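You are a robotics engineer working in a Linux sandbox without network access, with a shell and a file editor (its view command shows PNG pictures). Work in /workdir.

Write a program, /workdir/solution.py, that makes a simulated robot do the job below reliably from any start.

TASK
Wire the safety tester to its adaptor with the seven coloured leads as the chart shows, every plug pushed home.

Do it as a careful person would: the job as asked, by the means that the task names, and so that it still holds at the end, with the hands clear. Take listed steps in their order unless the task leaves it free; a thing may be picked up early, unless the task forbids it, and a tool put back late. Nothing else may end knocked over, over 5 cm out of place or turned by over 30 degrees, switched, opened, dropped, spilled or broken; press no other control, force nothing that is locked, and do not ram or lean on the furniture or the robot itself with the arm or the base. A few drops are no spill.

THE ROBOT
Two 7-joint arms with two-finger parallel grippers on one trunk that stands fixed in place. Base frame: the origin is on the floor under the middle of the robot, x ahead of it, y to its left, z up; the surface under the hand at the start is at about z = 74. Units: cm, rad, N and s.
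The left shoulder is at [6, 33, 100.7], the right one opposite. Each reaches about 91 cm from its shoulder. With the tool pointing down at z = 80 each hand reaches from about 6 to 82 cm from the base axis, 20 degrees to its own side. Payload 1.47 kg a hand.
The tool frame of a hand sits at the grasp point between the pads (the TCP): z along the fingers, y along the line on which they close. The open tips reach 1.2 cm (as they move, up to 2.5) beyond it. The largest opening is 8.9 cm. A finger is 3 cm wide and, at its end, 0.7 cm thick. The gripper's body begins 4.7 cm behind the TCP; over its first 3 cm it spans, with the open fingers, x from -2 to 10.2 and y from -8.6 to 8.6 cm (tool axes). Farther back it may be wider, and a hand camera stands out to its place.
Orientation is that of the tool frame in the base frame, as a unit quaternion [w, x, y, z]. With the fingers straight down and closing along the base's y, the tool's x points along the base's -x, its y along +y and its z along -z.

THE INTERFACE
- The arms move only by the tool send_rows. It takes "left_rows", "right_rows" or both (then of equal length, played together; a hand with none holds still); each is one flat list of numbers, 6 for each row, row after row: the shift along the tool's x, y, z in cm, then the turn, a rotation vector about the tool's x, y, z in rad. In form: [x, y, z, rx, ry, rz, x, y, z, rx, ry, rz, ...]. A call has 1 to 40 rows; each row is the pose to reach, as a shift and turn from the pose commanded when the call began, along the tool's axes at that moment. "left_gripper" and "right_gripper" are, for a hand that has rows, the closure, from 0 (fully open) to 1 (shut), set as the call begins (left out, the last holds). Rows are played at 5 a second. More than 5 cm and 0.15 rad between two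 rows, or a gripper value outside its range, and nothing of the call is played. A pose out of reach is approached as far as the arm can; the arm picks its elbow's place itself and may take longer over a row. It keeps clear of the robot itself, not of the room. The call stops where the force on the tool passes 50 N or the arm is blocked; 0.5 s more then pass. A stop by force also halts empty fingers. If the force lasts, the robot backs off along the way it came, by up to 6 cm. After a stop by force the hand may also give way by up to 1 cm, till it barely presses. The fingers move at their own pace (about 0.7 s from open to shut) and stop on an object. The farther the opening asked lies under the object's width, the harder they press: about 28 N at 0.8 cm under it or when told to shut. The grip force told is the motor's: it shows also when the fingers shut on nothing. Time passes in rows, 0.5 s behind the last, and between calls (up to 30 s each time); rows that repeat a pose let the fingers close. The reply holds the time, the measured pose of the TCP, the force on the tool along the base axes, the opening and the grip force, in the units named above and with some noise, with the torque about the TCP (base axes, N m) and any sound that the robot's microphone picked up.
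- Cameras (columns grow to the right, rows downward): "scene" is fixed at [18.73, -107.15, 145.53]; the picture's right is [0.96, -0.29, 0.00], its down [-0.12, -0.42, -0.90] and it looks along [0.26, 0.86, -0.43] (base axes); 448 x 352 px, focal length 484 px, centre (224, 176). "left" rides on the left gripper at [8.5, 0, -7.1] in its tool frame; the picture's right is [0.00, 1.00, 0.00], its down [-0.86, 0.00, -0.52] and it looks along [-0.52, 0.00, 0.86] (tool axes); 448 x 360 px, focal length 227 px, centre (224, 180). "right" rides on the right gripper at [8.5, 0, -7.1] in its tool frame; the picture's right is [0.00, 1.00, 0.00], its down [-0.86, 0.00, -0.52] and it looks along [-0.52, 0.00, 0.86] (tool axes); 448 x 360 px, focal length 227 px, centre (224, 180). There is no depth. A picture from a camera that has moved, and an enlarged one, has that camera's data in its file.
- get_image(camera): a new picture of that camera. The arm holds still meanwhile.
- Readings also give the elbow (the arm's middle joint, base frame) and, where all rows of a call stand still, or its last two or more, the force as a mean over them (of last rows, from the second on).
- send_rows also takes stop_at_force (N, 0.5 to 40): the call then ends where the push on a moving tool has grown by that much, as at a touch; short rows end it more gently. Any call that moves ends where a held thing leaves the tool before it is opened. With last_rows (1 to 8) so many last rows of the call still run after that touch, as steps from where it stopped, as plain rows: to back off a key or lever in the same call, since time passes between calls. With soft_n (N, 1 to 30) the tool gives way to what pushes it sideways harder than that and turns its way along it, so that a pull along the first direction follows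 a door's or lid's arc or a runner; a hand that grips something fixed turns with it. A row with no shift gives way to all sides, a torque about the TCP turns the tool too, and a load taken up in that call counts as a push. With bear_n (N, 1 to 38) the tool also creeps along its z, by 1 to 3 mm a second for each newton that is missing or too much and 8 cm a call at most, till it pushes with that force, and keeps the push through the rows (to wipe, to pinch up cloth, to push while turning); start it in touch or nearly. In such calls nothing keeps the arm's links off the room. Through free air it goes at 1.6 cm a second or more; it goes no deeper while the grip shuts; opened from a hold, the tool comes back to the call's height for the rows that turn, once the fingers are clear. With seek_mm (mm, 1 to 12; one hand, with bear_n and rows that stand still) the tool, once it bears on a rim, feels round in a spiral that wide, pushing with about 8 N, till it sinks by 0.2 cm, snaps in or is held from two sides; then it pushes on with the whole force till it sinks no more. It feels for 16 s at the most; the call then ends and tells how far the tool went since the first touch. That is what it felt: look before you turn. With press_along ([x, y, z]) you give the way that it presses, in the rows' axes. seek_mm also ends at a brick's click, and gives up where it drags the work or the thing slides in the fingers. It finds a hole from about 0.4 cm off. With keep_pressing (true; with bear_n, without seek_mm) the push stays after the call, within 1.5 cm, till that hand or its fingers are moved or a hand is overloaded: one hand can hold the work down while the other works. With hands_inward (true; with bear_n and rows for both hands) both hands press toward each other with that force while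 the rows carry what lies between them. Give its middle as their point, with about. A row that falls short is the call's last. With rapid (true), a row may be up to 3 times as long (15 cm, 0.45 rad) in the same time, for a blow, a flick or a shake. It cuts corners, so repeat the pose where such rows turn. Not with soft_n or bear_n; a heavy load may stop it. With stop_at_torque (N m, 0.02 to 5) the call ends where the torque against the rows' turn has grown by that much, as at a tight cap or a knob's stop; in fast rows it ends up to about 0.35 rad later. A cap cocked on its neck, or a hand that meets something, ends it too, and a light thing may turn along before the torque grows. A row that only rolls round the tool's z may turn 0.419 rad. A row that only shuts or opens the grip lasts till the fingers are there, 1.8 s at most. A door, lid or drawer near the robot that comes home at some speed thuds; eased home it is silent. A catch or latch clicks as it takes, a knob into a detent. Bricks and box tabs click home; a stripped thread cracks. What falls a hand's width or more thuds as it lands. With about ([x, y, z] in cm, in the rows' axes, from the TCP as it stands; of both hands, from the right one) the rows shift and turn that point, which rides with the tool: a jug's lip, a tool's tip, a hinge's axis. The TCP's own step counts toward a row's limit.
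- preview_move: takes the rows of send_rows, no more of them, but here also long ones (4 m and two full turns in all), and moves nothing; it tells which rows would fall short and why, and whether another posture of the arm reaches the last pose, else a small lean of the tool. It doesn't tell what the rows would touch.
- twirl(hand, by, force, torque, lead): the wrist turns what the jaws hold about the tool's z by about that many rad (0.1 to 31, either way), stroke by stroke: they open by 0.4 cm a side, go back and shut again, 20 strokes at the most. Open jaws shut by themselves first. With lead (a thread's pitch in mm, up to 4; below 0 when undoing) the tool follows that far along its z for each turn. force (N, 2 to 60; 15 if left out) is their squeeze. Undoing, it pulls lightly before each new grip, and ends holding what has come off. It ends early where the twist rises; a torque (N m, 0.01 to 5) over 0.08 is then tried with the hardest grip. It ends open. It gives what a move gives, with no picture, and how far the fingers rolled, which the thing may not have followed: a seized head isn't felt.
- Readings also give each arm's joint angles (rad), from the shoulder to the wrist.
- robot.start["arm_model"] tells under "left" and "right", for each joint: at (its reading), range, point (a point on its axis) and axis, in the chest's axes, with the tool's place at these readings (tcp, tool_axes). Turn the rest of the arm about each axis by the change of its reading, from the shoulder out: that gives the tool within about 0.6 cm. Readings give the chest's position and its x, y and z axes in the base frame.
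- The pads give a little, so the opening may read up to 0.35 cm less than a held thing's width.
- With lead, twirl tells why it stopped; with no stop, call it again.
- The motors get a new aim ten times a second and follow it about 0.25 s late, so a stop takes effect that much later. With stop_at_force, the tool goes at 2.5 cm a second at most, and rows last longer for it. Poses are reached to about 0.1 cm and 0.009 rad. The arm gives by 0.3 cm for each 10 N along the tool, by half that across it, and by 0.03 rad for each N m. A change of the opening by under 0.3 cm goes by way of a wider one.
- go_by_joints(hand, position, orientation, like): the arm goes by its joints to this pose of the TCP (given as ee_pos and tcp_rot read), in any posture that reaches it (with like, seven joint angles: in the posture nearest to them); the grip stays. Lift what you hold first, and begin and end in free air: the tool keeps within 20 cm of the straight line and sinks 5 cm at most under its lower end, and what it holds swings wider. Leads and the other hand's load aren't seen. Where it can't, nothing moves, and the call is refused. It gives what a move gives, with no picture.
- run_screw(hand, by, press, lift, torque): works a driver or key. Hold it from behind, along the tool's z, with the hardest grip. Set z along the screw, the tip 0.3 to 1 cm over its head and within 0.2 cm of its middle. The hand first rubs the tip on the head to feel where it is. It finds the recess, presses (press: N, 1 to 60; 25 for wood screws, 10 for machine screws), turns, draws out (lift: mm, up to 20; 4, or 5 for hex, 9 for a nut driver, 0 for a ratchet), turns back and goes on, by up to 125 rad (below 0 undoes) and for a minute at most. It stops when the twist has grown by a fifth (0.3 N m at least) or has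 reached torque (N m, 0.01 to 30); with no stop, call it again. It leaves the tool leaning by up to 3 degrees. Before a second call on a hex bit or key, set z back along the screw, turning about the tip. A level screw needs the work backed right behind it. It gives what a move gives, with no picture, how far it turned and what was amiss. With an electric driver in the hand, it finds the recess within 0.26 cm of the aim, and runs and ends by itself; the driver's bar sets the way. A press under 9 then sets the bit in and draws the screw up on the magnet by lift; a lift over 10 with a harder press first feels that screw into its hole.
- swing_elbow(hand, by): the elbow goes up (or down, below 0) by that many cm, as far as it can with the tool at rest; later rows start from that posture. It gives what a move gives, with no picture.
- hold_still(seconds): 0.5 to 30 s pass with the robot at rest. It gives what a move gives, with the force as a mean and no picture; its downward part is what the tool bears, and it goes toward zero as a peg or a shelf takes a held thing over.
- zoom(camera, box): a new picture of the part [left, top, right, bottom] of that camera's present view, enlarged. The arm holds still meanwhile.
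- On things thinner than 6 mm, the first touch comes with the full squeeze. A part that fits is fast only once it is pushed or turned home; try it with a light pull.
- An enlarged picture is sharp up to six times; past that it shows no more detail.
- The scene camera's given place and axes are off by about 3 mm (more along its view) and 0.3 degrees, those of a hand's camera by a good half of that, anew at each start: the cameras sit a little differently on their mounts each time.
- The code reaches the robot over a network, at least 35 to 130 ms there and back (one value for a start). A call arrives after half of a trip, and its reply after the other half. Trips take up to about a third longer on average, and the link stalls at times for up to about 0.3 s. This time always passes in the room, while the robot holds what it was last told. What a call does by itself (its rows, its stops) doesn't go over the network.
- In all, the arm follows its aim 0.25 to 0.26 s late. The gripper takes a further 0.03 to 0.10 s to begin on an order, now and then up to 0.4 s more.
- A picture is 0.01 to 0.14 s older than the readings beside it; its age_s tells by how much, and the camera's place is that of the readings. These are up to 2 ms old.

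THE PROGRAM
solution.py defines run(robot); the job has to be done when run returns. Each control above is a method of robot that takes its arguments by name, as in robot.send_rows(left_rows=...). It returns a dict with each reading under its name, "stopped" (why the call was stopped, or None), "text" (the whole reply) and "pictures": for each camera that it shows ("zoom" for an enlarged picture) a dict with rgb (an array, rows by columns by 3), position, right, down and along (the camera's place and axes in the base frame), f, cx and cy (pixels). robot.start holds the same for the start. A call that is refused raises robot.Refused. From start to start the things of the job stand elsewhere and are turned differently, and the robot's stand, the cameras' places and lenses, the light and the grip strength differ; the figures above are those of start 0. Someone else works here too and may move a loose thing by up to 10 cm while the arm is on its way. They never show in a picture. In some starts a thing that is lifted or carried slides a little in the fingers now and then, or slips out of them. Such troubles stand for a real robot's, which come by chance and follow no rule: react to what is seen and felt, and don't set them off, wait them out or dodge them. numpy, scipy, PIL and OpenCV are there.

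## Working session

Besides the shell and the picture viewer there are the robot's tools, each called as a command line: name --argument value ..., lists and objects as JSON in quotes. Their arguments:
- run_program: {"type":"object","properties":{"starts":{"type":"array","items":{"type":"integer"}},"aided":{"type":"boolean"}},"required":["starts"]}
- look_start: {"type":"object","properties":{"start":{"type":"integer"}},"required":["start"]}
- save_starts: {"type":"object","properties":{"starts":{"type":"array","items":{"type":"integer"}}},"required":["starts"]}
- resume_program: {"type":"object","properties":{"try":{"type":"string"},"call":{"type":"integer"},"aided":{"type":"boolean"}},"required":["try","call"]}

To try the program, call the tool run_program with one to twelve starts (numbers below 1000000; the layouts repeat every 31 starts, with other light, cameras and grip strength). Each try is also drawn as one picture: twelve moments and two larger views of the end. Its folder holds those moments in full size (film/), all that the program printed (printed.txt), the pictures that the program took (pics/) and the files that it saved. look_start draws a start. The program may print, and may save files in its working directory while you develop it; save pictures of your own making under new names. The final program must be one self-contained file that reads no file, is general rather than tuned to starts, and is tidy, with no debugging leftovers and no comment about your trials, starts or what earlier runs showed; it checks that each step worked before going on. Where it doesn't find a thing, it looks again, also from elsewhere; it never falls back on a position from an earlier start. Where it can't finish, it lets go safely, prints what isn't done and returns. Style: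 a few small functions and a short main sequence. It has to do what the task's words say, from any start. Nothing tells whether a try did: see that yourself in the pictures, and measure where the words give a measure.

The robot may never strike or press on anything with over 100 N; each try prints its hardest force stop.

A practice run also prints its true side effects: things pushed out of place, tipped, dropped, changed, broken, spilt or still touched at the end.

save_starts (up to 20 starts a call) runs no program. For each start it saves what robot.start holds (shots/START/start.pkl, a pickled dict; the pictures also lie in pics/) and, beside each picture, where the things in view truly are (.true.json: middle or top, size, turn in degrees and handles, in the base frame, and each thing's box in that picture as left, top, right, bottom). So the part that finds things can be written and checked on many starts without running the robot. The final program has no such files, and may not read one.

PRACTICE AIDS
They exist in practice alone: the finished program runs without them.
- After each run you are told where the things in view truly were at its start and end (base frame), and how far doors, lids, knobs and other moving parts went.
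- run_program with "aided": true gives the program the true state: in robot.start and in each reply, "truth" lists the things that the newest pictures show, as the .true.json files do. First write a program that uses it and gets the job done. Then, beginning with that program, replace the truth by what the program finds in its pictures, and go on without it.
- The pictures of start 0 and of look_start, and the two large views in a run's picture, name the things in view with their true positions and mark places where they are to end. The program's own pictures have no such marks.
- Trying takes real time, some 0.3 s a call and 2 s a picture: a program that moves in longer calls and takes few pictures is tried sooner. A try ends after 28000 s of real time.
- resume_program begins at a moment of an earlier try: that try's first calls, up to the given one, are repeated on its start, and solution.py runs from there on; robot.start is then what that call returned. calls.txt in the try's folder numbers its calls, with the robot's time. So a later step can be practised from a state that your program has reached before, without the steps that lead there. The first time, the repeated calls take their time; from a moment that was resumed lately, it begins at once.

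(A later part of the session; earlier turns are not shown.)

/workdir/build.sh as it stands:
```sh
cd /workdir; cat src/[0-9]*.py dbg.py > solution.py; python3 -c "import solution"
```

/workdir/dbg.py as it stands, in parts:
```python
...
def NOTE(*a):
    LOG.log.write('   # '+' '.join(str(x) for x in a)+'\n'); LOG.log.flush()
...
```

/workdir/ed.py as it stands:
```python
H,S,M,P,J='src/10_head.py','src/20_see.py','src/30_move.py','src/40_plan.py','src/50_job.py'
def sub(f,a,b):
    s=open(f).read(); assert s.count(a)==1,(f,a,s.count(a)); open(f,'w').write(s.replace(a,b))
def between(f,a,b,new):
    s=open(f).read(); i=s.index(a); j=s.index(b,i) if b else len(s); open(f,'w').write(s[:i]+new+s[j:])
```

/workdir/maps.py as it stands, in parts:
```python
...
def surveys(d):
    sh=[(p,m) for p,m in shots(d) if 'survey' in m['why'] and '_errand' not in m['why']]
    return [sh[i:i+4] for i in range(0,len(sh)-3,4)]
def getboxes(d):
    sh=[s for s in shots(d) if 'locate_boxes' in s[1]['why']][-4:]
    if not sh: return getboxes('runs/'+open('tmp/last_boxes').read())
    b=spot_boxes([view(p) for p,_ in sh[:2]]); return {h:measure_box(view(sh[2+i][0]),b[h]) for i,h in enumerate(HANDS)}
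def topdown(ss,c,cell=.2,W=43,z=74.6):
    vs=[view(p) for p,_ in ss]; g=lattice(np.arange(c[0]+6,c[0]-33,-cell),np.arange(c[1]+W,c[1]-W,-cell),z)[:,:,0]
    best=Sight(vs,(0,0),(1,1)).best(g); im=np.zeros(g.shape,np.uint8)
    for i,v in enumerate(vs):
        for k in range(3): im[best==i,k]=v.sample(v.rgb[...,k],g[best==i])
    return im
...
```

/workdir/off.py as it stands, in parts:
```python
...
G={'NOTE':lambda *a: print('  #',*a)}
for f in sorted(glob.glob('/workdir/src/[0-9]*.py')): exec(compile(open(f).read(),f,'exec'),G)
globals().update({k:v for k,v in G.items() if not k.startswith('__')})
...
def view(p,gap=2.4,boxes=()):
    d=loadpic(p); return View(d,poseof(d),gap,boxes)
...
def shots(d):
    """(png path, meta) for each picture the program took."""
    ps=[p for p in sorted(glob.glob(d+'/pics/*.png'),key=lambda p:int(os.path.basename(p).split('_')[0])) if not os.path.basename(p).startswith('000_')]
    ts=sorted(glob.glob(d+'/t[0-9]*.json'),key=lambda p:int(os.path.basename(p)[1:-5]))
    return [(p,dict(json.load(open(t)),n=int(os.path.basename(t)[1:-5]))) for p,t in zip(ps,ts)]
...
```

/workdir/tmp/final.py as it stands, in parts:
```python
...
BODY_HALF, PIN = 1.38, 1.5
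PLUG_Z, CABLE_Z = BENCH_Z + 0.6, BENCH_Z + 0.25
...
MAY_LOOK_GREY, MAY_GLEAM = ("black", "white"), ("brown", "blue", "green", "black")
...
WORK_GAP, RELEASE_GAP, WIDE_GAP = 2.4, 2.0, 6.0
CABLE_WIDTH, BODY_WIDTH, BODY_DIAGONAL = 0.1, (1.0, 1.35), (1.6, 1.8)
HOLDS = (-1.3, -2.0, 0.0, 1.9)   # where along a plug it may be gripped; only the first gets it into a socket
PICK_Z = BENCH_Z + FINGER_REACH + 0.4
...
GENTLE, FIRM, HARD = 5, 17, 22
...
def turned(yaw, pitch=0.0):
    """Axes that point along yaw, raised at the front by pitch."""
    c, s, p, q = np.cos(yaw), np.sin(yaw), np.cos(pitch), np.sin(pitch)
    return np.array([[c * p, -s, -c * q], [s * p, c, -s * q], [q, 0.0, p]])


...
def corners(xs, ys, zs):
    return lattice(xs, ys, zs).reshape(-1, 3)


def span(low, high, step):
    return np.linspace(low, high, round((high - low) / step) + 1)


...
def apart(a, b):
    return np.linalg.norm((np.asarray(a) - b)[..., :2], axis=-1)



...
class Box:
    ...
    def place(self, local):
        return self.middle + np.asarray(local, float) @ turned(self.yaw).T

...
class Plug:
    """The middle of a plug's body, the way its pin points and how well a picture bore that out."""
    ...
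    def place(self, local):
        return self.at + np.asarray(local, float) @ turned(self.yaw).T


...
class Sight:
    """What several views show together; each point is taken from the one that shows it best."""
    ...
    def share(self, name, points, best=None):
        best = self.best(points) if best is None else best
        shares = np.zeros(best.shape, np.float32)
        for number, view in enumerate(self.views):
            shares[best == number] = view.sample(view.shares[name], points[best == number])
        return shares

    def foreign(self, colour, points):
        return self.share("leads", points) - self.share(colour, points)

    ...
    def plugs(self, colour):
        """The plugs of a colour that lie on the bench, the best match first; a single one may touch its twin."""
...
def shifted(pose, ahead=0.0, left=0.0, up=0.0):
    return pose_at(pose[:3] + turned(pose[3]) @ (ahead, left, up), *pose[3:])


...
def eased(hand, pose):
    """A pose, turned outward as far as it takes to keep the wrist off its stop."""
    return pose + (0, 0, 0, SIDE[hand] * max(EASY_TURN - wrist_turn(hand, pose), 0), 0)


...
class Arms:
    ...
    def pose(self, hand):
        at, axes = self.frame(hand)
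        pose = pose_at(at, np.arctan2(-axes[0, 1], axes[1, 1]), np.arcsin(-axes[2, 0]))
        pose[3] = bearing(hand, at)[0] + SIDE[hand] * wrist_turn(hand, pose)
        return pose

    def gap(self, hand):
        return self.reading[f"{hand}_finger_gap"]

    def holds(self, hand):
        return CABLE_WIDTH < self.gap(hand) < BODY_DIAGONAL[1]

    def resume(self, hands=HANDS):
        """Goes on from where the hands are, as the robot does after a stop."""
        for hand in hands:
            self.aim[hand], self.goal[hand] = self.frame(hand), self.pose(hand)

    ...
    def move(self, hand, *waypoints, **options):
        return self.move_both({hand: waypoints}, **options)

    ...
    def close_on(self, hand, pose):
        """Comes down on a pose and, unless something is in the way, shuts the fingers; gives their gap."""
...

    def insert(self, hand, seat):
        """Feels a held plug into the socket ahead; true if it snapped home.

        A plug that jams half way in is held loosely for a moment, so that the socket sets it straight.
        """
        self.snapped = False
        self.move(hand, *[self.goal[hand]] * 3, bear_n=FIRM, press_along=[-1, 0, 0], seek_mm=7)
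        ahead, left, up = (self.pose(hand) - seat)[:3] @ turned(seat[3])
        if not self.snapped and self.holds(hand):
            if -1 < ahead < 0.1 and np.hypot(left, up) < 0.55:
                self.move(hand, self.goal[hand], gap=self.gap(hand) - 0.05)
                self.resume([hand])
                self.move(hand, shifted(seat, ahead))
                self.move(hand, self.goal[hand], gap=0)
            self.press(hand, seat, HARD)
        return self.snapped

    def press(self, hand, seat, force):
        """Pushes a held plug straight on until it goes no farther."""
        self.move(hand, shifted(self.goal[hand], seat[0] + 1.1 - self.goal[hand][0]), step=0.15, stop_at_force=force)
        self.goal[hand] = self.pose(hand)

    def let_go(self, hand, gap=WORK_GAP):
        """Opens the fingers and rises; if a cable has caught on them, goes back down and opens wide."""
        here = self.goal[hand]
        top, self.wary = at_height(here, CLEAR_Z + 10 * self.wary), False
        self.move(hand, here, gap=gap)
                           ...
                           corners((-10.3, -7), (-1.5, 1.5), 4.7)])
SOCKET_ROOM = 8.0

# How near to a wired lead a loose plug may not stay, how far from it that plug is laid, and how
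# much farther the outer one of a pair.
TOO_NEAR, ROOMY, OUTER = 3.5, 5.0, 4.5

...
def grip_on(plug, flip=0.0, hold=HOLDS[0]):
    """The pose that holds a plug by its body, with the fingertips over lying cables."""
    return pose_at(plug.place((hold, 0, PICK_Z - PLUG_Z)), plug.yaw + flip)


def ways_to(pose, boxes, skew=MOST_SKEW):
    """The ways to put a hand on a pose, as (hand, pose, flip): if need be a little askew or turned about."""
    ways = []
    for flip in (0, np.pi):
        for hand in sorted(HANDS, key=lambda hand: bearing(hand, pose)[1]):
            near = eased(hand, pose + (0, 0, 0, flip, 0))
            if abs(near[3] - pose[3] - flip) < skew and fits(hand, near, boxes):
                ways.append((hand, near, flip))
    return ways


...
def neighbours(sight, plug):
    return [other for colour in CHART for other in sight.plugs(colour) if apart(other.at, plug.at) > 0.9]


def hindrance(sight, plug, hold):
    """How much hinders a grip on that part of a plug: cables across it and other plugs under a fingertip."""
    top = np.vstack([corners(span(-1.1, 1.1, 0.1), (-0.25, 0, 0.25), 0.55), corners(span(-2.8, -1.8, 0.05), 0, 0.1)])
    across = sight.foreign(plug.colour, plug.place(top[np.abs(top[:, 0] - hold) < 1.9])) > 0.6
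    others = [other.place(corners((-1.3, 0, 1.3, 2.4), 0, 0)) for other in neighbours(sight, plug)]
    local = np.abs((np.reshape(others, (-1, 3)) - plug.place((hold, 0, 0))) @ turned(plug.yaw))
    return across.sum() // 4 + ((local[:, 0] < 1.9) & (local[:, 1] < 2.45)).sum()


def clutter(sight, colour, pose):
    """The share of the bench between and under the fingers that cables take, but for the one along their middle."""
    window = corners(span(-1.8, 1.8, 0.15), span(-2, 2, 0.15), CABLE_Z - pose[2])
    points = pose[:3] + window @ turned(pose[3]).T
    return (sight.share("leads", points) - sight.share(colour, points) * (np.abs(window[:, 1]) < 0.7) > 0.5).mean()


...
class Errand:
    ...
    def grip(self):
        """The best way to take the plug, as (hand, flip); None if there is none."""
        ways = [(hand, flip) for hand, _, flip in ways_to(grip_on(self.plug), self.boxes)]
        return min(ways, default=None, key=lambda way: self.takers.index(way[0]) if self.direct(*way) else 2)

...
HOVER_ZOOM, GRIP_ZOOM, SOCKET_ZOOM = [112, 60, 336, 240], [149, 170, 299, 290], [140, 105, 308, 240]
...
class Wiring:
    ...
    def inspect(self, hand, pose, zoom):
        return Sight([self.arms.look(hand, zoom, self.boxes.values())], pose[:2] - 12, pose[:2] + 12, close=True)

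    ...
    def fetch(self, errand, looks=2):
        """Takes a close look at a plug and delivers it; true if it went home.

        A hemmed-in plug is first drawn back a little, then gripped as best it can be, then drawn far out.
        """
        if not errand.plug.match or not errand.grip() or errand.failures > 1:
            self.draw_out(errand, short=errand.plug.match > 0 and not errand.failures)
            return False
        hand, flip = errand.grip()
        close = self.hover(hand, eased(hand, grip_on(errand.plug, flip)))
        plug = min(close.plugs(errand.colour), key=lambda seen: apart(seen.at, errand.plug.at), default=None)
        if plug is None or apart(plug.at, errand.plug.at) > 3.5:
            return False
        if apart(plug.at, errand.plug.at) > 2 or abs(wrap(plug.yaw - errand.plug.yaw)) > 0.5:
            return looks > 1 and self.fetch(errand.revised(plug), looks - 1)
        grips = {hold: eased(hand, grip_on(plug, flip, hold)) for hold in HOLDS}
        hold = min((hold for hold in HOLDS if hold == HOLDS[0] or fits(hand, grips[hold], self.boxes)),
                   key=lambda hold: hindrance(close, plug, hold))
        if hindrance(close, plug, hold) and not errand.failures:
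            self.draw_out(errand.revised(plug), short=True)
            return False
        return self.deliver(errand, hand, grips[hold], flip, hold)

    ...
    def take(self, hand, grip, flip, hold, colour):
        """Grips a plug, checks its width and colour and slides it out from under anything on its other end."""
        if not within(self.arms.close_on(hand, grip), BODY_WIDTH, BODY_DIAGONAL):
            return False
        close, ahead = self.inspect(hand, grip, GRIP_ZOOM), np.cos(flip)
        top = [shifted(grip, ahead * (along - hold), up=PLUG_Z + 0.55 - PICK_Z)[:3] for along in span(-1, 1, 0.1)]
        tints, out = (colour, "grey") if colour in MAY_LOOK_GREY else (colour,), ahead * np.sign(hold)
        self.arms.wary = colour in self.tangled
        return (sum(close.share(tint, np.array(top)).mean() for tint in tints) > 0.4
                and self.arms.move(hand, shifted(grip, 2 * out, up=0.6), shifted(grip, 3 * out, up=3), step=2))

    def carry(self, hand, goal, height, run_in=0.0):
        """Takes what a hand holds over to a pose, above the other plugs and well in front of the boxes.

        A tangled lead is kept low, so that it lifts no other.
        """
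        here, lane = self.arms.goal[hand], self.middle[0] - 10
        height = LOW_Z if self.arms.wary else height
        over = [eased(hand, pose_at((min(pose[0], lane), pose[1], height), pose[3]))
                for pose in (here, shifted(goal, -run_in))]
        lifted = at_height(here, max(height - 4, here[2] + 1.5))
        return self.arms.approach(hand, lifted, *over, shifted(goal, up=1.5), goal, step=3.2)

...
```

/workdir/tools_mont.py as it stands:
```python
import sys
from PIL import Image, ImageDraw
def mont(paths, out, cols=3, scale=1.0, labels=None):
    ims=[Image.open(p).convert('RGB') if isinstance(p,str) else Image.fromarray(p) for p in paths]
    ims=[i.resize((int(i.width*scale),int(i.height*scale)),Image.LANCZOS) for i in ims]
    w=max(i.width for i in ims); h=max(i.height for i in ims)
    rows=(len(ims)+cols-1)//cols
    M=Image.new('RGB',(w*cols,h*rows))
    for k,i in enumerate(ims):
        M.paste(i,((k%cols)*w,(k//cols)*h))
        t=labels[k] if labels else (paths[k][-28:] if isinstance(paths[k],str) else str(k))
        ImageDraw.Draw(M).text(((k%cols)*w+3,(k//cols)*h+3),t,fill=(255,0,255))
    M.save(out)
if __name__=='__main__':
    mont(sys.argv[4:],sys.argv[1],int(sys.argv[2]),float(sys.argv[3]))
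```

```bash
cd /workdir && rm -rf src_v7 && cp -r src src_v7 && cat > tmp/e4.py <<'EOF'
import sys; sys.path.insert(0,'/workdir')
from ed import *
sub(P,'''def ways_to(pose''','''def eased_grip(hand, plug, flip, hold):
    """That grip for a hand: if it has to be askew, it is turned about the part of the plug between the pads."""
    return shifted(eased(hand, grip_on(plug, flip, hold / 2)), np.cos(flip) * hold / 2)


def ways_to(pose''')
between(P,'''    others = [other.place(corners((-1.3''','''def clutter(''','''    along, wide = np.transpose(NEIGHBOUR_ROOM)
    others = [other.place(corners(along, 0, 0)) for other in neighbours(sight, plug)]
    local = np.abs((np.reshape(others, (-1, len(along), 3)) - plug.place((hold, 0, 0))) @ turned(plug.yaw))
    return across.sum() // 4 + ((local[..., 0] < 1.9) & (local[..., 1] < wide)).sum()


def has_colour(sight, colour, grip, flip, hold):
    """Whether the plug in a grip shows this lead's colour rather than another's."""
    held = Plug(colour, shifted(grip, -hold * np.cos(flip), up=PLUG_Z - PICK_Z)[:3], grip[3] + flip)
    top = held.place(np.vstack([corners(span(-1.3, 1, 0.1), 0, 0.55), corners(span(-2.6, -1.4, 0.1), 0, 0.25)]))
    own = sight.share(colour, top) + sight.share("grey", top) * (colour in MAY_LOOK_GREY)
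    NOTE('held own %.2f' % ((own - sight.foreign(colour, top)).mean() + 0.25))
    return (own - sight.foreign(colour, top)).mean() > 0.15


''')
sub(P,'''SOCKET_ROOM = 8.0
''','''SOCKET_ROOM = 8.0

# Places along a neighbouring plug, from its cable to its pin, and how far to the side of a grip each must be.
NEIGHBOUR_ROOM = ((-3.8, 1.0), (-2.6, 1.0), (-1.3, 2.6), (0, 2.6), (1.3, 2.6), (2.4, 2.4))
''')
sub(J,'''grips = {hold: eased(hand, grip_on(plug, flip, hold)) for hold in HOLDS}''','''grips = {hold: eased_grip(hand, plug, flip, hold) for hold in HOLDS}''')
between(J,'''        close, ahead = self.inspect(hand, grip, GRIP_ZOOM)''','''    def carry(self''','''        out = np.cos(flip) * np.sign(hold)
        self.arms.wary = colour in self.tangled
        return (has_colour(self.inspect(hand, grip, GRIP_ZOOM), colour, grip, flip, hold)
                and self.arms.move(hand, shifted(grip, 2 * out, up=0.6), shifted(grip, 3 * out, up=3), step=2))

''')
between(M,'''    def insert(self''','''    def press(self''','''    def insert(self, hand, seat):
        """Feels a held plug into the socket ahead and, failing that, pushes harder; true if it snapped home."""
        self.snapped = False
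        self.move(hand, *[self.goal[hand]] * 3, bear_n=FIRM, press_along=[-1, 0, 0], seek_mm=7)
        ahead, left, up = (self.pose(hand) - seat)[:3] @ turned(seat[3])
        NOTE('seek', '-', '-', (self.pose(hand) - seat), self.snapped)
        if not self.snapped and -1 < ahead < 0.1 and np.hypot(left, up) < 0.55:
            self.unjam(hand, seat, ahead)
        if not self.snapped and self.holds(hand):
            self.press(hand, seat, HARD)
        return self.snapped

    def unjam(self, hand, seat, ahead):
        """Holds a half-way plug loosely, so that the socket sets it straight; takes it anew if it slipped out."""
        if self.holds(hand):
            self.move(hand, self.goal[hand], gap=self.gap(hand) - 0.05)
            self.resume([hand])
            self.move(hand, shifted(seat, ahead))
            self.move(hand, self.goal[hand], gap=0)
        if self.gap(hand) < BODY_WIDTH[0]:
            NOTE('regrip')
            self.move(hand, self.goal[hand], gap=WORK_GAP)
            if self.close_on(hand, shifted(seat, -1, up=-0.3)) < BODY_WIDTH[0]:
                self.let_go(hand)

''')
EOF
python3 tmp/e4.py && sh final.sh tmp/final.py && sh build.sh && python3 fake.py runs/014_start13 1.2 6 | tail -1 | cut -c1-80; cat > t23.py <<'EOF'
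from off import *
for d,n,col,at in (('027_start92',223,'red',(49.6,-26.5)),('027_start95',149,'yellow',(51.45,-25.45))):
    p=[s for s in shots('runs/'+d) if s[1]['n']==n][0][0]; at=np.array(at); c=Sight([view(p)],at-12,at+12,close=True)
    plug=min(c.plugs(col),key=lambda s:apart(s.at[:2],at)); print(d,[int(hindrance(c,plug,h)) for h in HOLDS])
pl=Plug('red',(55.7,-20.2,74.6),.35)
for flip in (0,np.pi):
  for h in HOLDS: print(flip,h,eased_grip('right',pl,flip,h),eased('right',grip_on(pl,flip,h)))
EOF
python3 t23.py
```

```text
lines 1230 False
unused run
Not plugged in: brown at the tester, brown at the adaptor, blue at the tester, b
027_start92 [2, 1, 3, 3]
027_start95 [0, 0, 1, 3]
0 -1.3 [ 54.44 -20.49  76.9    0.1    0.  ] [ 54.48 -20.65  76.9    0.1    0.  ]
0 -2.0 [ 53.77 -20.64  76.9    0.1    0.  ] [ 53.82 -20.89  76.9    0.1    0.  ]
0 0.0 [ 55.7 -20.2  76.9   0.1   0. ] [ 55.7 -20.2  76.9   0.1   0. ]
0 1.9 [ 57.54 -19.78  76.9    0.1    0.  ] [ 57.48 -19.55  76.9    0.11   0.  ]
3.141592653589793 -1.3 [ 54.48 -20.65  76.9    3.49   0.  ] [ 54.48 -20.65  76.9    3.49   0.  ]
3.141592653589793 -2.0 [ 53.82 -20.89  76.9    3.49   0.  ] [ 53.82 -20.89  76.9    3.49   0.  ]
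3.141592653589793 0.0 [ 55.7  -20.2   76.9    3.49   0.  ] [ 55.7  -20.2   76.9    3.49   0.  ]
3.141592653589793 1.9 [ 57.48 -19.55  76.9    3.49   0.  ] [ 57.48 -19.55  76.9    3.49   0.  ]
```

```bash
cd /workdir && python3 - <<'EOF'
from ed import *
sub(M,'''            if self.close_on(hand, shifted(seat, -1, up=-0.3)) < BODY_WIDTH[0]:
                self.let_go(hand)
''','''            if self.close_on(hand, shifted(seat, -1, up=-0.3)) < BODY_WIDTH[0]:
                self.move(hand, self.goal[hand], gap=WORK_GAP)
''')
EOF
cat > t23.py <<'EOF'
from off import *
d,n,col,at=('027_start95',149,'yellow',(51.45,-25.45))
p=[s for s in shots('runs/'+d) if s[1]['n']==n][0][0]; at=np.array(at); c=Sight([view(p)],at-12,at+12,close=True)
plug=min(c.plugs(col),key=lambda s:apart(s.at[:2],at))
for o in neighbours(c,plug)[:1]: print(o.colour,(o.place(corners((-2.6,-1.3,0,1.3),0,0))-plug.place((-1.3,0,0)))@turned(plug.yaw))
for o in c.plugs(col): print(o.at,o.yaw,(o.place(corners((-2.6,-1.3,0,1.3),0,0))-plug.place((-1.3,0,0)))@turned(plug.yaw))
EOF
python3 t23.py
```

```text
yellow [[-0.29 -2.92  0.  ]
 [ 0.98 -2.64  0.  ]
 [ 2.25 -2.36  0.  ]
 [ 3.52 -2.08  0.  ]]
[ 51.45 -25.45  74.6 ] -1.3544467859455334 [[-1.3 -0.   0. ]
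 [ 0.   0.   0. ]
 [ 1.3 -0.   0. ]
 [ 2.6 -0.   0. ]]
[ 49.35 -26.88  74.6 ] -1.138097245096172 [[-0.29 -2.92  0.  ]
 [ 0.98 -2.64  0.  ]
 [ 2.25 -2.36  0.  ]
 [ 3.52 -2.08  0.  ]]
```

```bash
cd /workdir && python3 - <<'EOF'
from ed import *
sub(P,'''
# Places along a neighbouring plug, from its cable to its pin, and how far to the side of a grip each must be.
NEIGHBOUR_ROOM = ((-3.8, 1.0), (-2.6, 1.0), (-1.3, 2.6), (0, 2.6), (1.3, 2.6), (2.4, 2.4))
''','')
between(P,'''    along, wide = np.transpose''','''def has_colour(''','''    along = span(-3.7, 2.3, 0.6)
    others = [other.place(corners(along, 0, 0)) for other in neighbours(sight, plug)]
    local = np.abs((np.reshape(others, (-1, len(along), 3)) - plug.place((hold, 0, 0))) @ turned(plug.yaw))
    near = (local[..., 0] < 1.8) & (local[..., 1] < np.where(along < -BODY_HALF, 1.0, 2.55))
    return 2 * (across.sum() // 4) + near.sum()


''')
sub(P,'''cables across it and other plugs under a fingertip."""''','''cables across it, a twin's too, and plugs under a fingertip."""''')
EOF
cat > t23.py <<'EOF'
from off import *
for d,n,col,at in (('027_start92',223,'red',(49.6,-26.5)),('027_start95',149,'yellow',(51.45,-25.45))):
    p=[s for s in shots('runs/'+d) if s[1]['n']==n][0][0]; at=np.array(at); c=Sight([view(p)],at-12,at+12,close=True)
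    plug=min(c.plugs(col),key=lambda s:apart(s.at[:2],at)); print(d,[int(hindrance(c,plug,h)) for h in HOLDS])
EOF
python3 t23.py; sh final.sh tmp/final.py; sh build.sh; python3 fake.py runs/014_start13 1.2 6 | tail -1 | cut -c1-80;  python3 fake.py runs/014_start13 0.0 4 | tail -1 | cut -c1-80; cat fake.py | head -40
```

```text
027_start92 [3, 1, 6, 5]
027_start95 [1, 0, 3, 6]
lines 1228 False
unused run
Not plugged in: brown at the tester, brown at the adaptor, blue at the tester, b
Not plugged in: brown at the tester, brown at the adaptor, blue at the tester, b
"""Dry run: a fake robot that replays saved pictures, to catch coding errors."""
import sys,numpy as np,pickle,off
import solution as S
from scipy.spatial.transform import Rotation as R
d=sys.argv[1]; sh=off.shots(d)
class Fake:
    class Refused(Exception): pass
    def __init__(s):
        s.start=pickle.load(open('shots/0/start.pkl','rb')); s.r=dict(s.start); s.r['pictures']={}; s.r['stopped']=None; s.k=0
    def send_rows(s,**k):
        r=dict(s.r); r['text']='heard: snap' if 'seek_mm' in k else ''
        for h in S.HANDS:
            if h+'_rows' in k:
                rows=np.reshape(k[h+'_rows'],(-1,6)); assert len(rows)<=40
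                p=np.vstack([np.zeros(6),rows]); assert np.linalg.norm(np.diff(p[:,:3],axis=0),axis=1).max()<5.001
                assert (R.from_rotvec(p[:-1,3:]).inv()*R.from_rotvec(p[1:,3:])).magnitude().max()<.15
                q=r[h+'_tcp_rot']; Q=R.from_quat([*q[1:],q[0]]); r[h+'_ee_pos']=np.round(r[h+'_ee_pos']+Q.apply(rows[-1,:3]),2).tolist()
                q=(Q*R.from_rotvec(rows[-1,3:])).as_quat(); r[h+'_tcp_rot']=[q[3],*q[:3]]
                if h+'_gripper' in k: r[h+'_finger_gap']=max(8.9*(1-k[h+'_gripper']),float(sys.argv[2]))
        s.r=r; return r
    def go_by_joints(s,hand,position,orientation,like):
        s.r=dict(s.r); s.r[hand+'_ee_pos']=position; s.r[hand+'_tcp_rot']=orientation; s.r[hand+'_joint angles']=like; return s.r
    def zoom(s,camera,box):
        # warp the saved survey pictures onto the new camera through the bench plane
        import cv2
        s.k+=1
        if s.k<=4: return {'text':'','pictures':{'zoom':off.loadpic(sh[s.k-1][0])}}
        q=s.r[camera+'_tcp_rot']; Q=R.from_quat([*q[1:],q[0]]); z=448/(box[2]-box[0])
        pic=dict(position=s.r[camera+'_ee_pos']+Q.apply([8.5,0,-7.1]),right=Q.apply([0,1,0]),down=Q.apply([-.8557,0,-.5175]),along=Q.apply([-.5175,0,.8557]),f=227.3*z,cx=(224-box[0])*z,cy=(180-box[1])*z)
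        u,v=np.meshgrid(np.arange(448),np.arange(360)); ray=pic['along']+((u-pic['cx'])/pic['f'])[...,None]*pic['right']+((v-pic['cy'])/pic['f'])[...,None]*pic['down']
        P=pic['position']+ray*((74.6-pic['position'][2])/ray[...,2])[...,None]; im=np.zeros((360,448,3))
        for i in (4,7):
            w=off.view(sh[i][0]); ok=w.sample(w.clear,P)>.99
            im[ok]=np.stack([w.sample(w.rgb[...,c],P) for c in range(3)],-1)[ok]
        return {'text':'','pictures':{'zoom':dict(pic,rgb=im)}}
import os; os.makedirs('tmp/fake',exist_ok=True); f=Fake(); sh=[(os.path.abspath(p),m) for p,m in sh]; os.chdir('tmp/fake'); S.MAX_STEPS=int(sys.argv[3]); S.run(f)
```

```bash
cd /workdir && ls -d runs/*start19 runs/*start50; for d in runs/*start19 runs/*start50; do echo "== $d"; tail -2 $d/printed.txt | cut -c1-200; grep -E "# (advance|draw_out|order)" $d/log.txt | tail -3 | cut -c1-130; tail -2 $d/log.txt | sed 's/complete>//; s/ j \[[^]]*\]//' | cut -c1-170; done; python3 - <<'EOF'
from maps import *
d='runs/022_start50'; b=getboxes(d); c=(b['left'].middle+b['right'].middle)/2; S=surveys(d); print(len(S),c)
sh=shots(d); print([(m['n'],m['why'][-20:]) for p,m in sh[-5:]])
ims=[topdown(S[0],c,.1,40)]+[np.array(Image.open(p).convert('RGB')) for p,m in sh[-2:]]
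o=Image.new('RGB',(800+896,400)); x=0
for i in ims: o.paste(Image.fromarray(i),(x,0)); x+=i.shape[1]
o.save('tmp/a.png')
EOF
```

```text
runs/015_start19
runs/016_start19
runs/017_start19
runs/018_start19
runs/019_start19
runs/022_start50
== runs/015_start19
solution.py:437: RuntimeWarning: invalid value encountered in sqrt
  return 7.6 + np.sqrt(63 ** 2 - (z - 76) ** 2)
   # advance white left [53.53 16.41 74.6 ] 0.16 ready False ('left', 0) ('left', 'right') stalls 0 fails 0 for brown tangled Fals
   # advance white right [54.57 11.21 74.6 ] 0.14 ready False ('left', 0) ('left', 'right') stalls 0 fails 0 for brown tangled Fal
   # advance yellow right [ 56.73 -10.19  74.6 ] -0.39 ready False ('right', 0) ('left', 'right') stalls 0 fails 0 for brown tangl
083 t108.7 r150(1.2) step>fetch>take>close_on>ask send n1  r [-126.2, 48.99, 165.95] y-0.00 F[2.7, -1.3, 11.6] g6.31 ['stopped in row 1: the simulation cannot go on; the 
   # close_on gap 6.31 [2.7, -1.3, 11.6]
== runs/016_start19
6.31 2.3 stopped in row 1: the simulation cannot go on; the commanded pose is now the measured one
== runs/017_start19
still 2.36 0.1 None
1.0 111.2 0.0 0.0 stopped in row 1: the simulation cannot go on; the commanded pose is now the measured one
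== runs/018_start19
solution.py:437: RuntimeWarning: invalid value encountered in sqrt
  return 7.6 + np.sqrt(63 ** 2 - (z - 76) ** 2)
== runs/019_start19
solution.py:437: RuntimeWarning: invalid value encountered in sqrt
  return 7.6 + np.sqrt(63 ** 2 - (z - 76) ** 2)
== runs/022_start50
   # advance white left [53.65 16.75 74.6 ] 0.16 ready False ('left', 0) ('left', 'right') stalls 0 fails 0 for brown tangled Fals
   # advance white right [54.49 11.59 74.6 ] 0.16 ready False ('left', 0) ('left', 'right') stalls 0 fails 0 for brown tangled Fal
   # advance yellow right [56.53 -9.61 74.6 ] -0.39 ready False ('right', 0) ('left', 'right') stalls 0 fails 0 for brown tangled 
086 t118.3 r131(1.0) step>fetch>take>close_on>ask send n1  r [-151.75, 57.29, 178.52] y-0.00 F[2.7, 0.2, 7.8] g7.72 ['stopped in row 1: the simulation cannot go on; the c
   # close_on gap 7.72 [2.7, 0.2, 7.8]
5 [64.55  0.15 78.5 ]
[(78, 'lete>step>survey>ask'), (79, 'lete>step>survey>ask'), (80, 'lete>step>survey>ask'), (81, 'lete>step>survey>ask'), (83, 'ch>hover>inspect>ask')]grep: runs/016_start19/log.txt: No such file or directory
tail: cannot open 'runs/016_start19/log.txt' for reading: No such file or directory
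grep: runs/017_start19/log.txt: No such file or directory
tail: cannot open 'runs/017_start19/log.txt' for reading: No such file or directory
grep: runs/018_start19/log.txt: No such file or directory
tail: cannot open 'runs/018_start19/log.txt' for reading: No such file or directory
grep: runs/019_start19/log.txt: No such file or directory
tail: cannot open 'runs/019_start19/log.txt' for reading: No such file or directory
```

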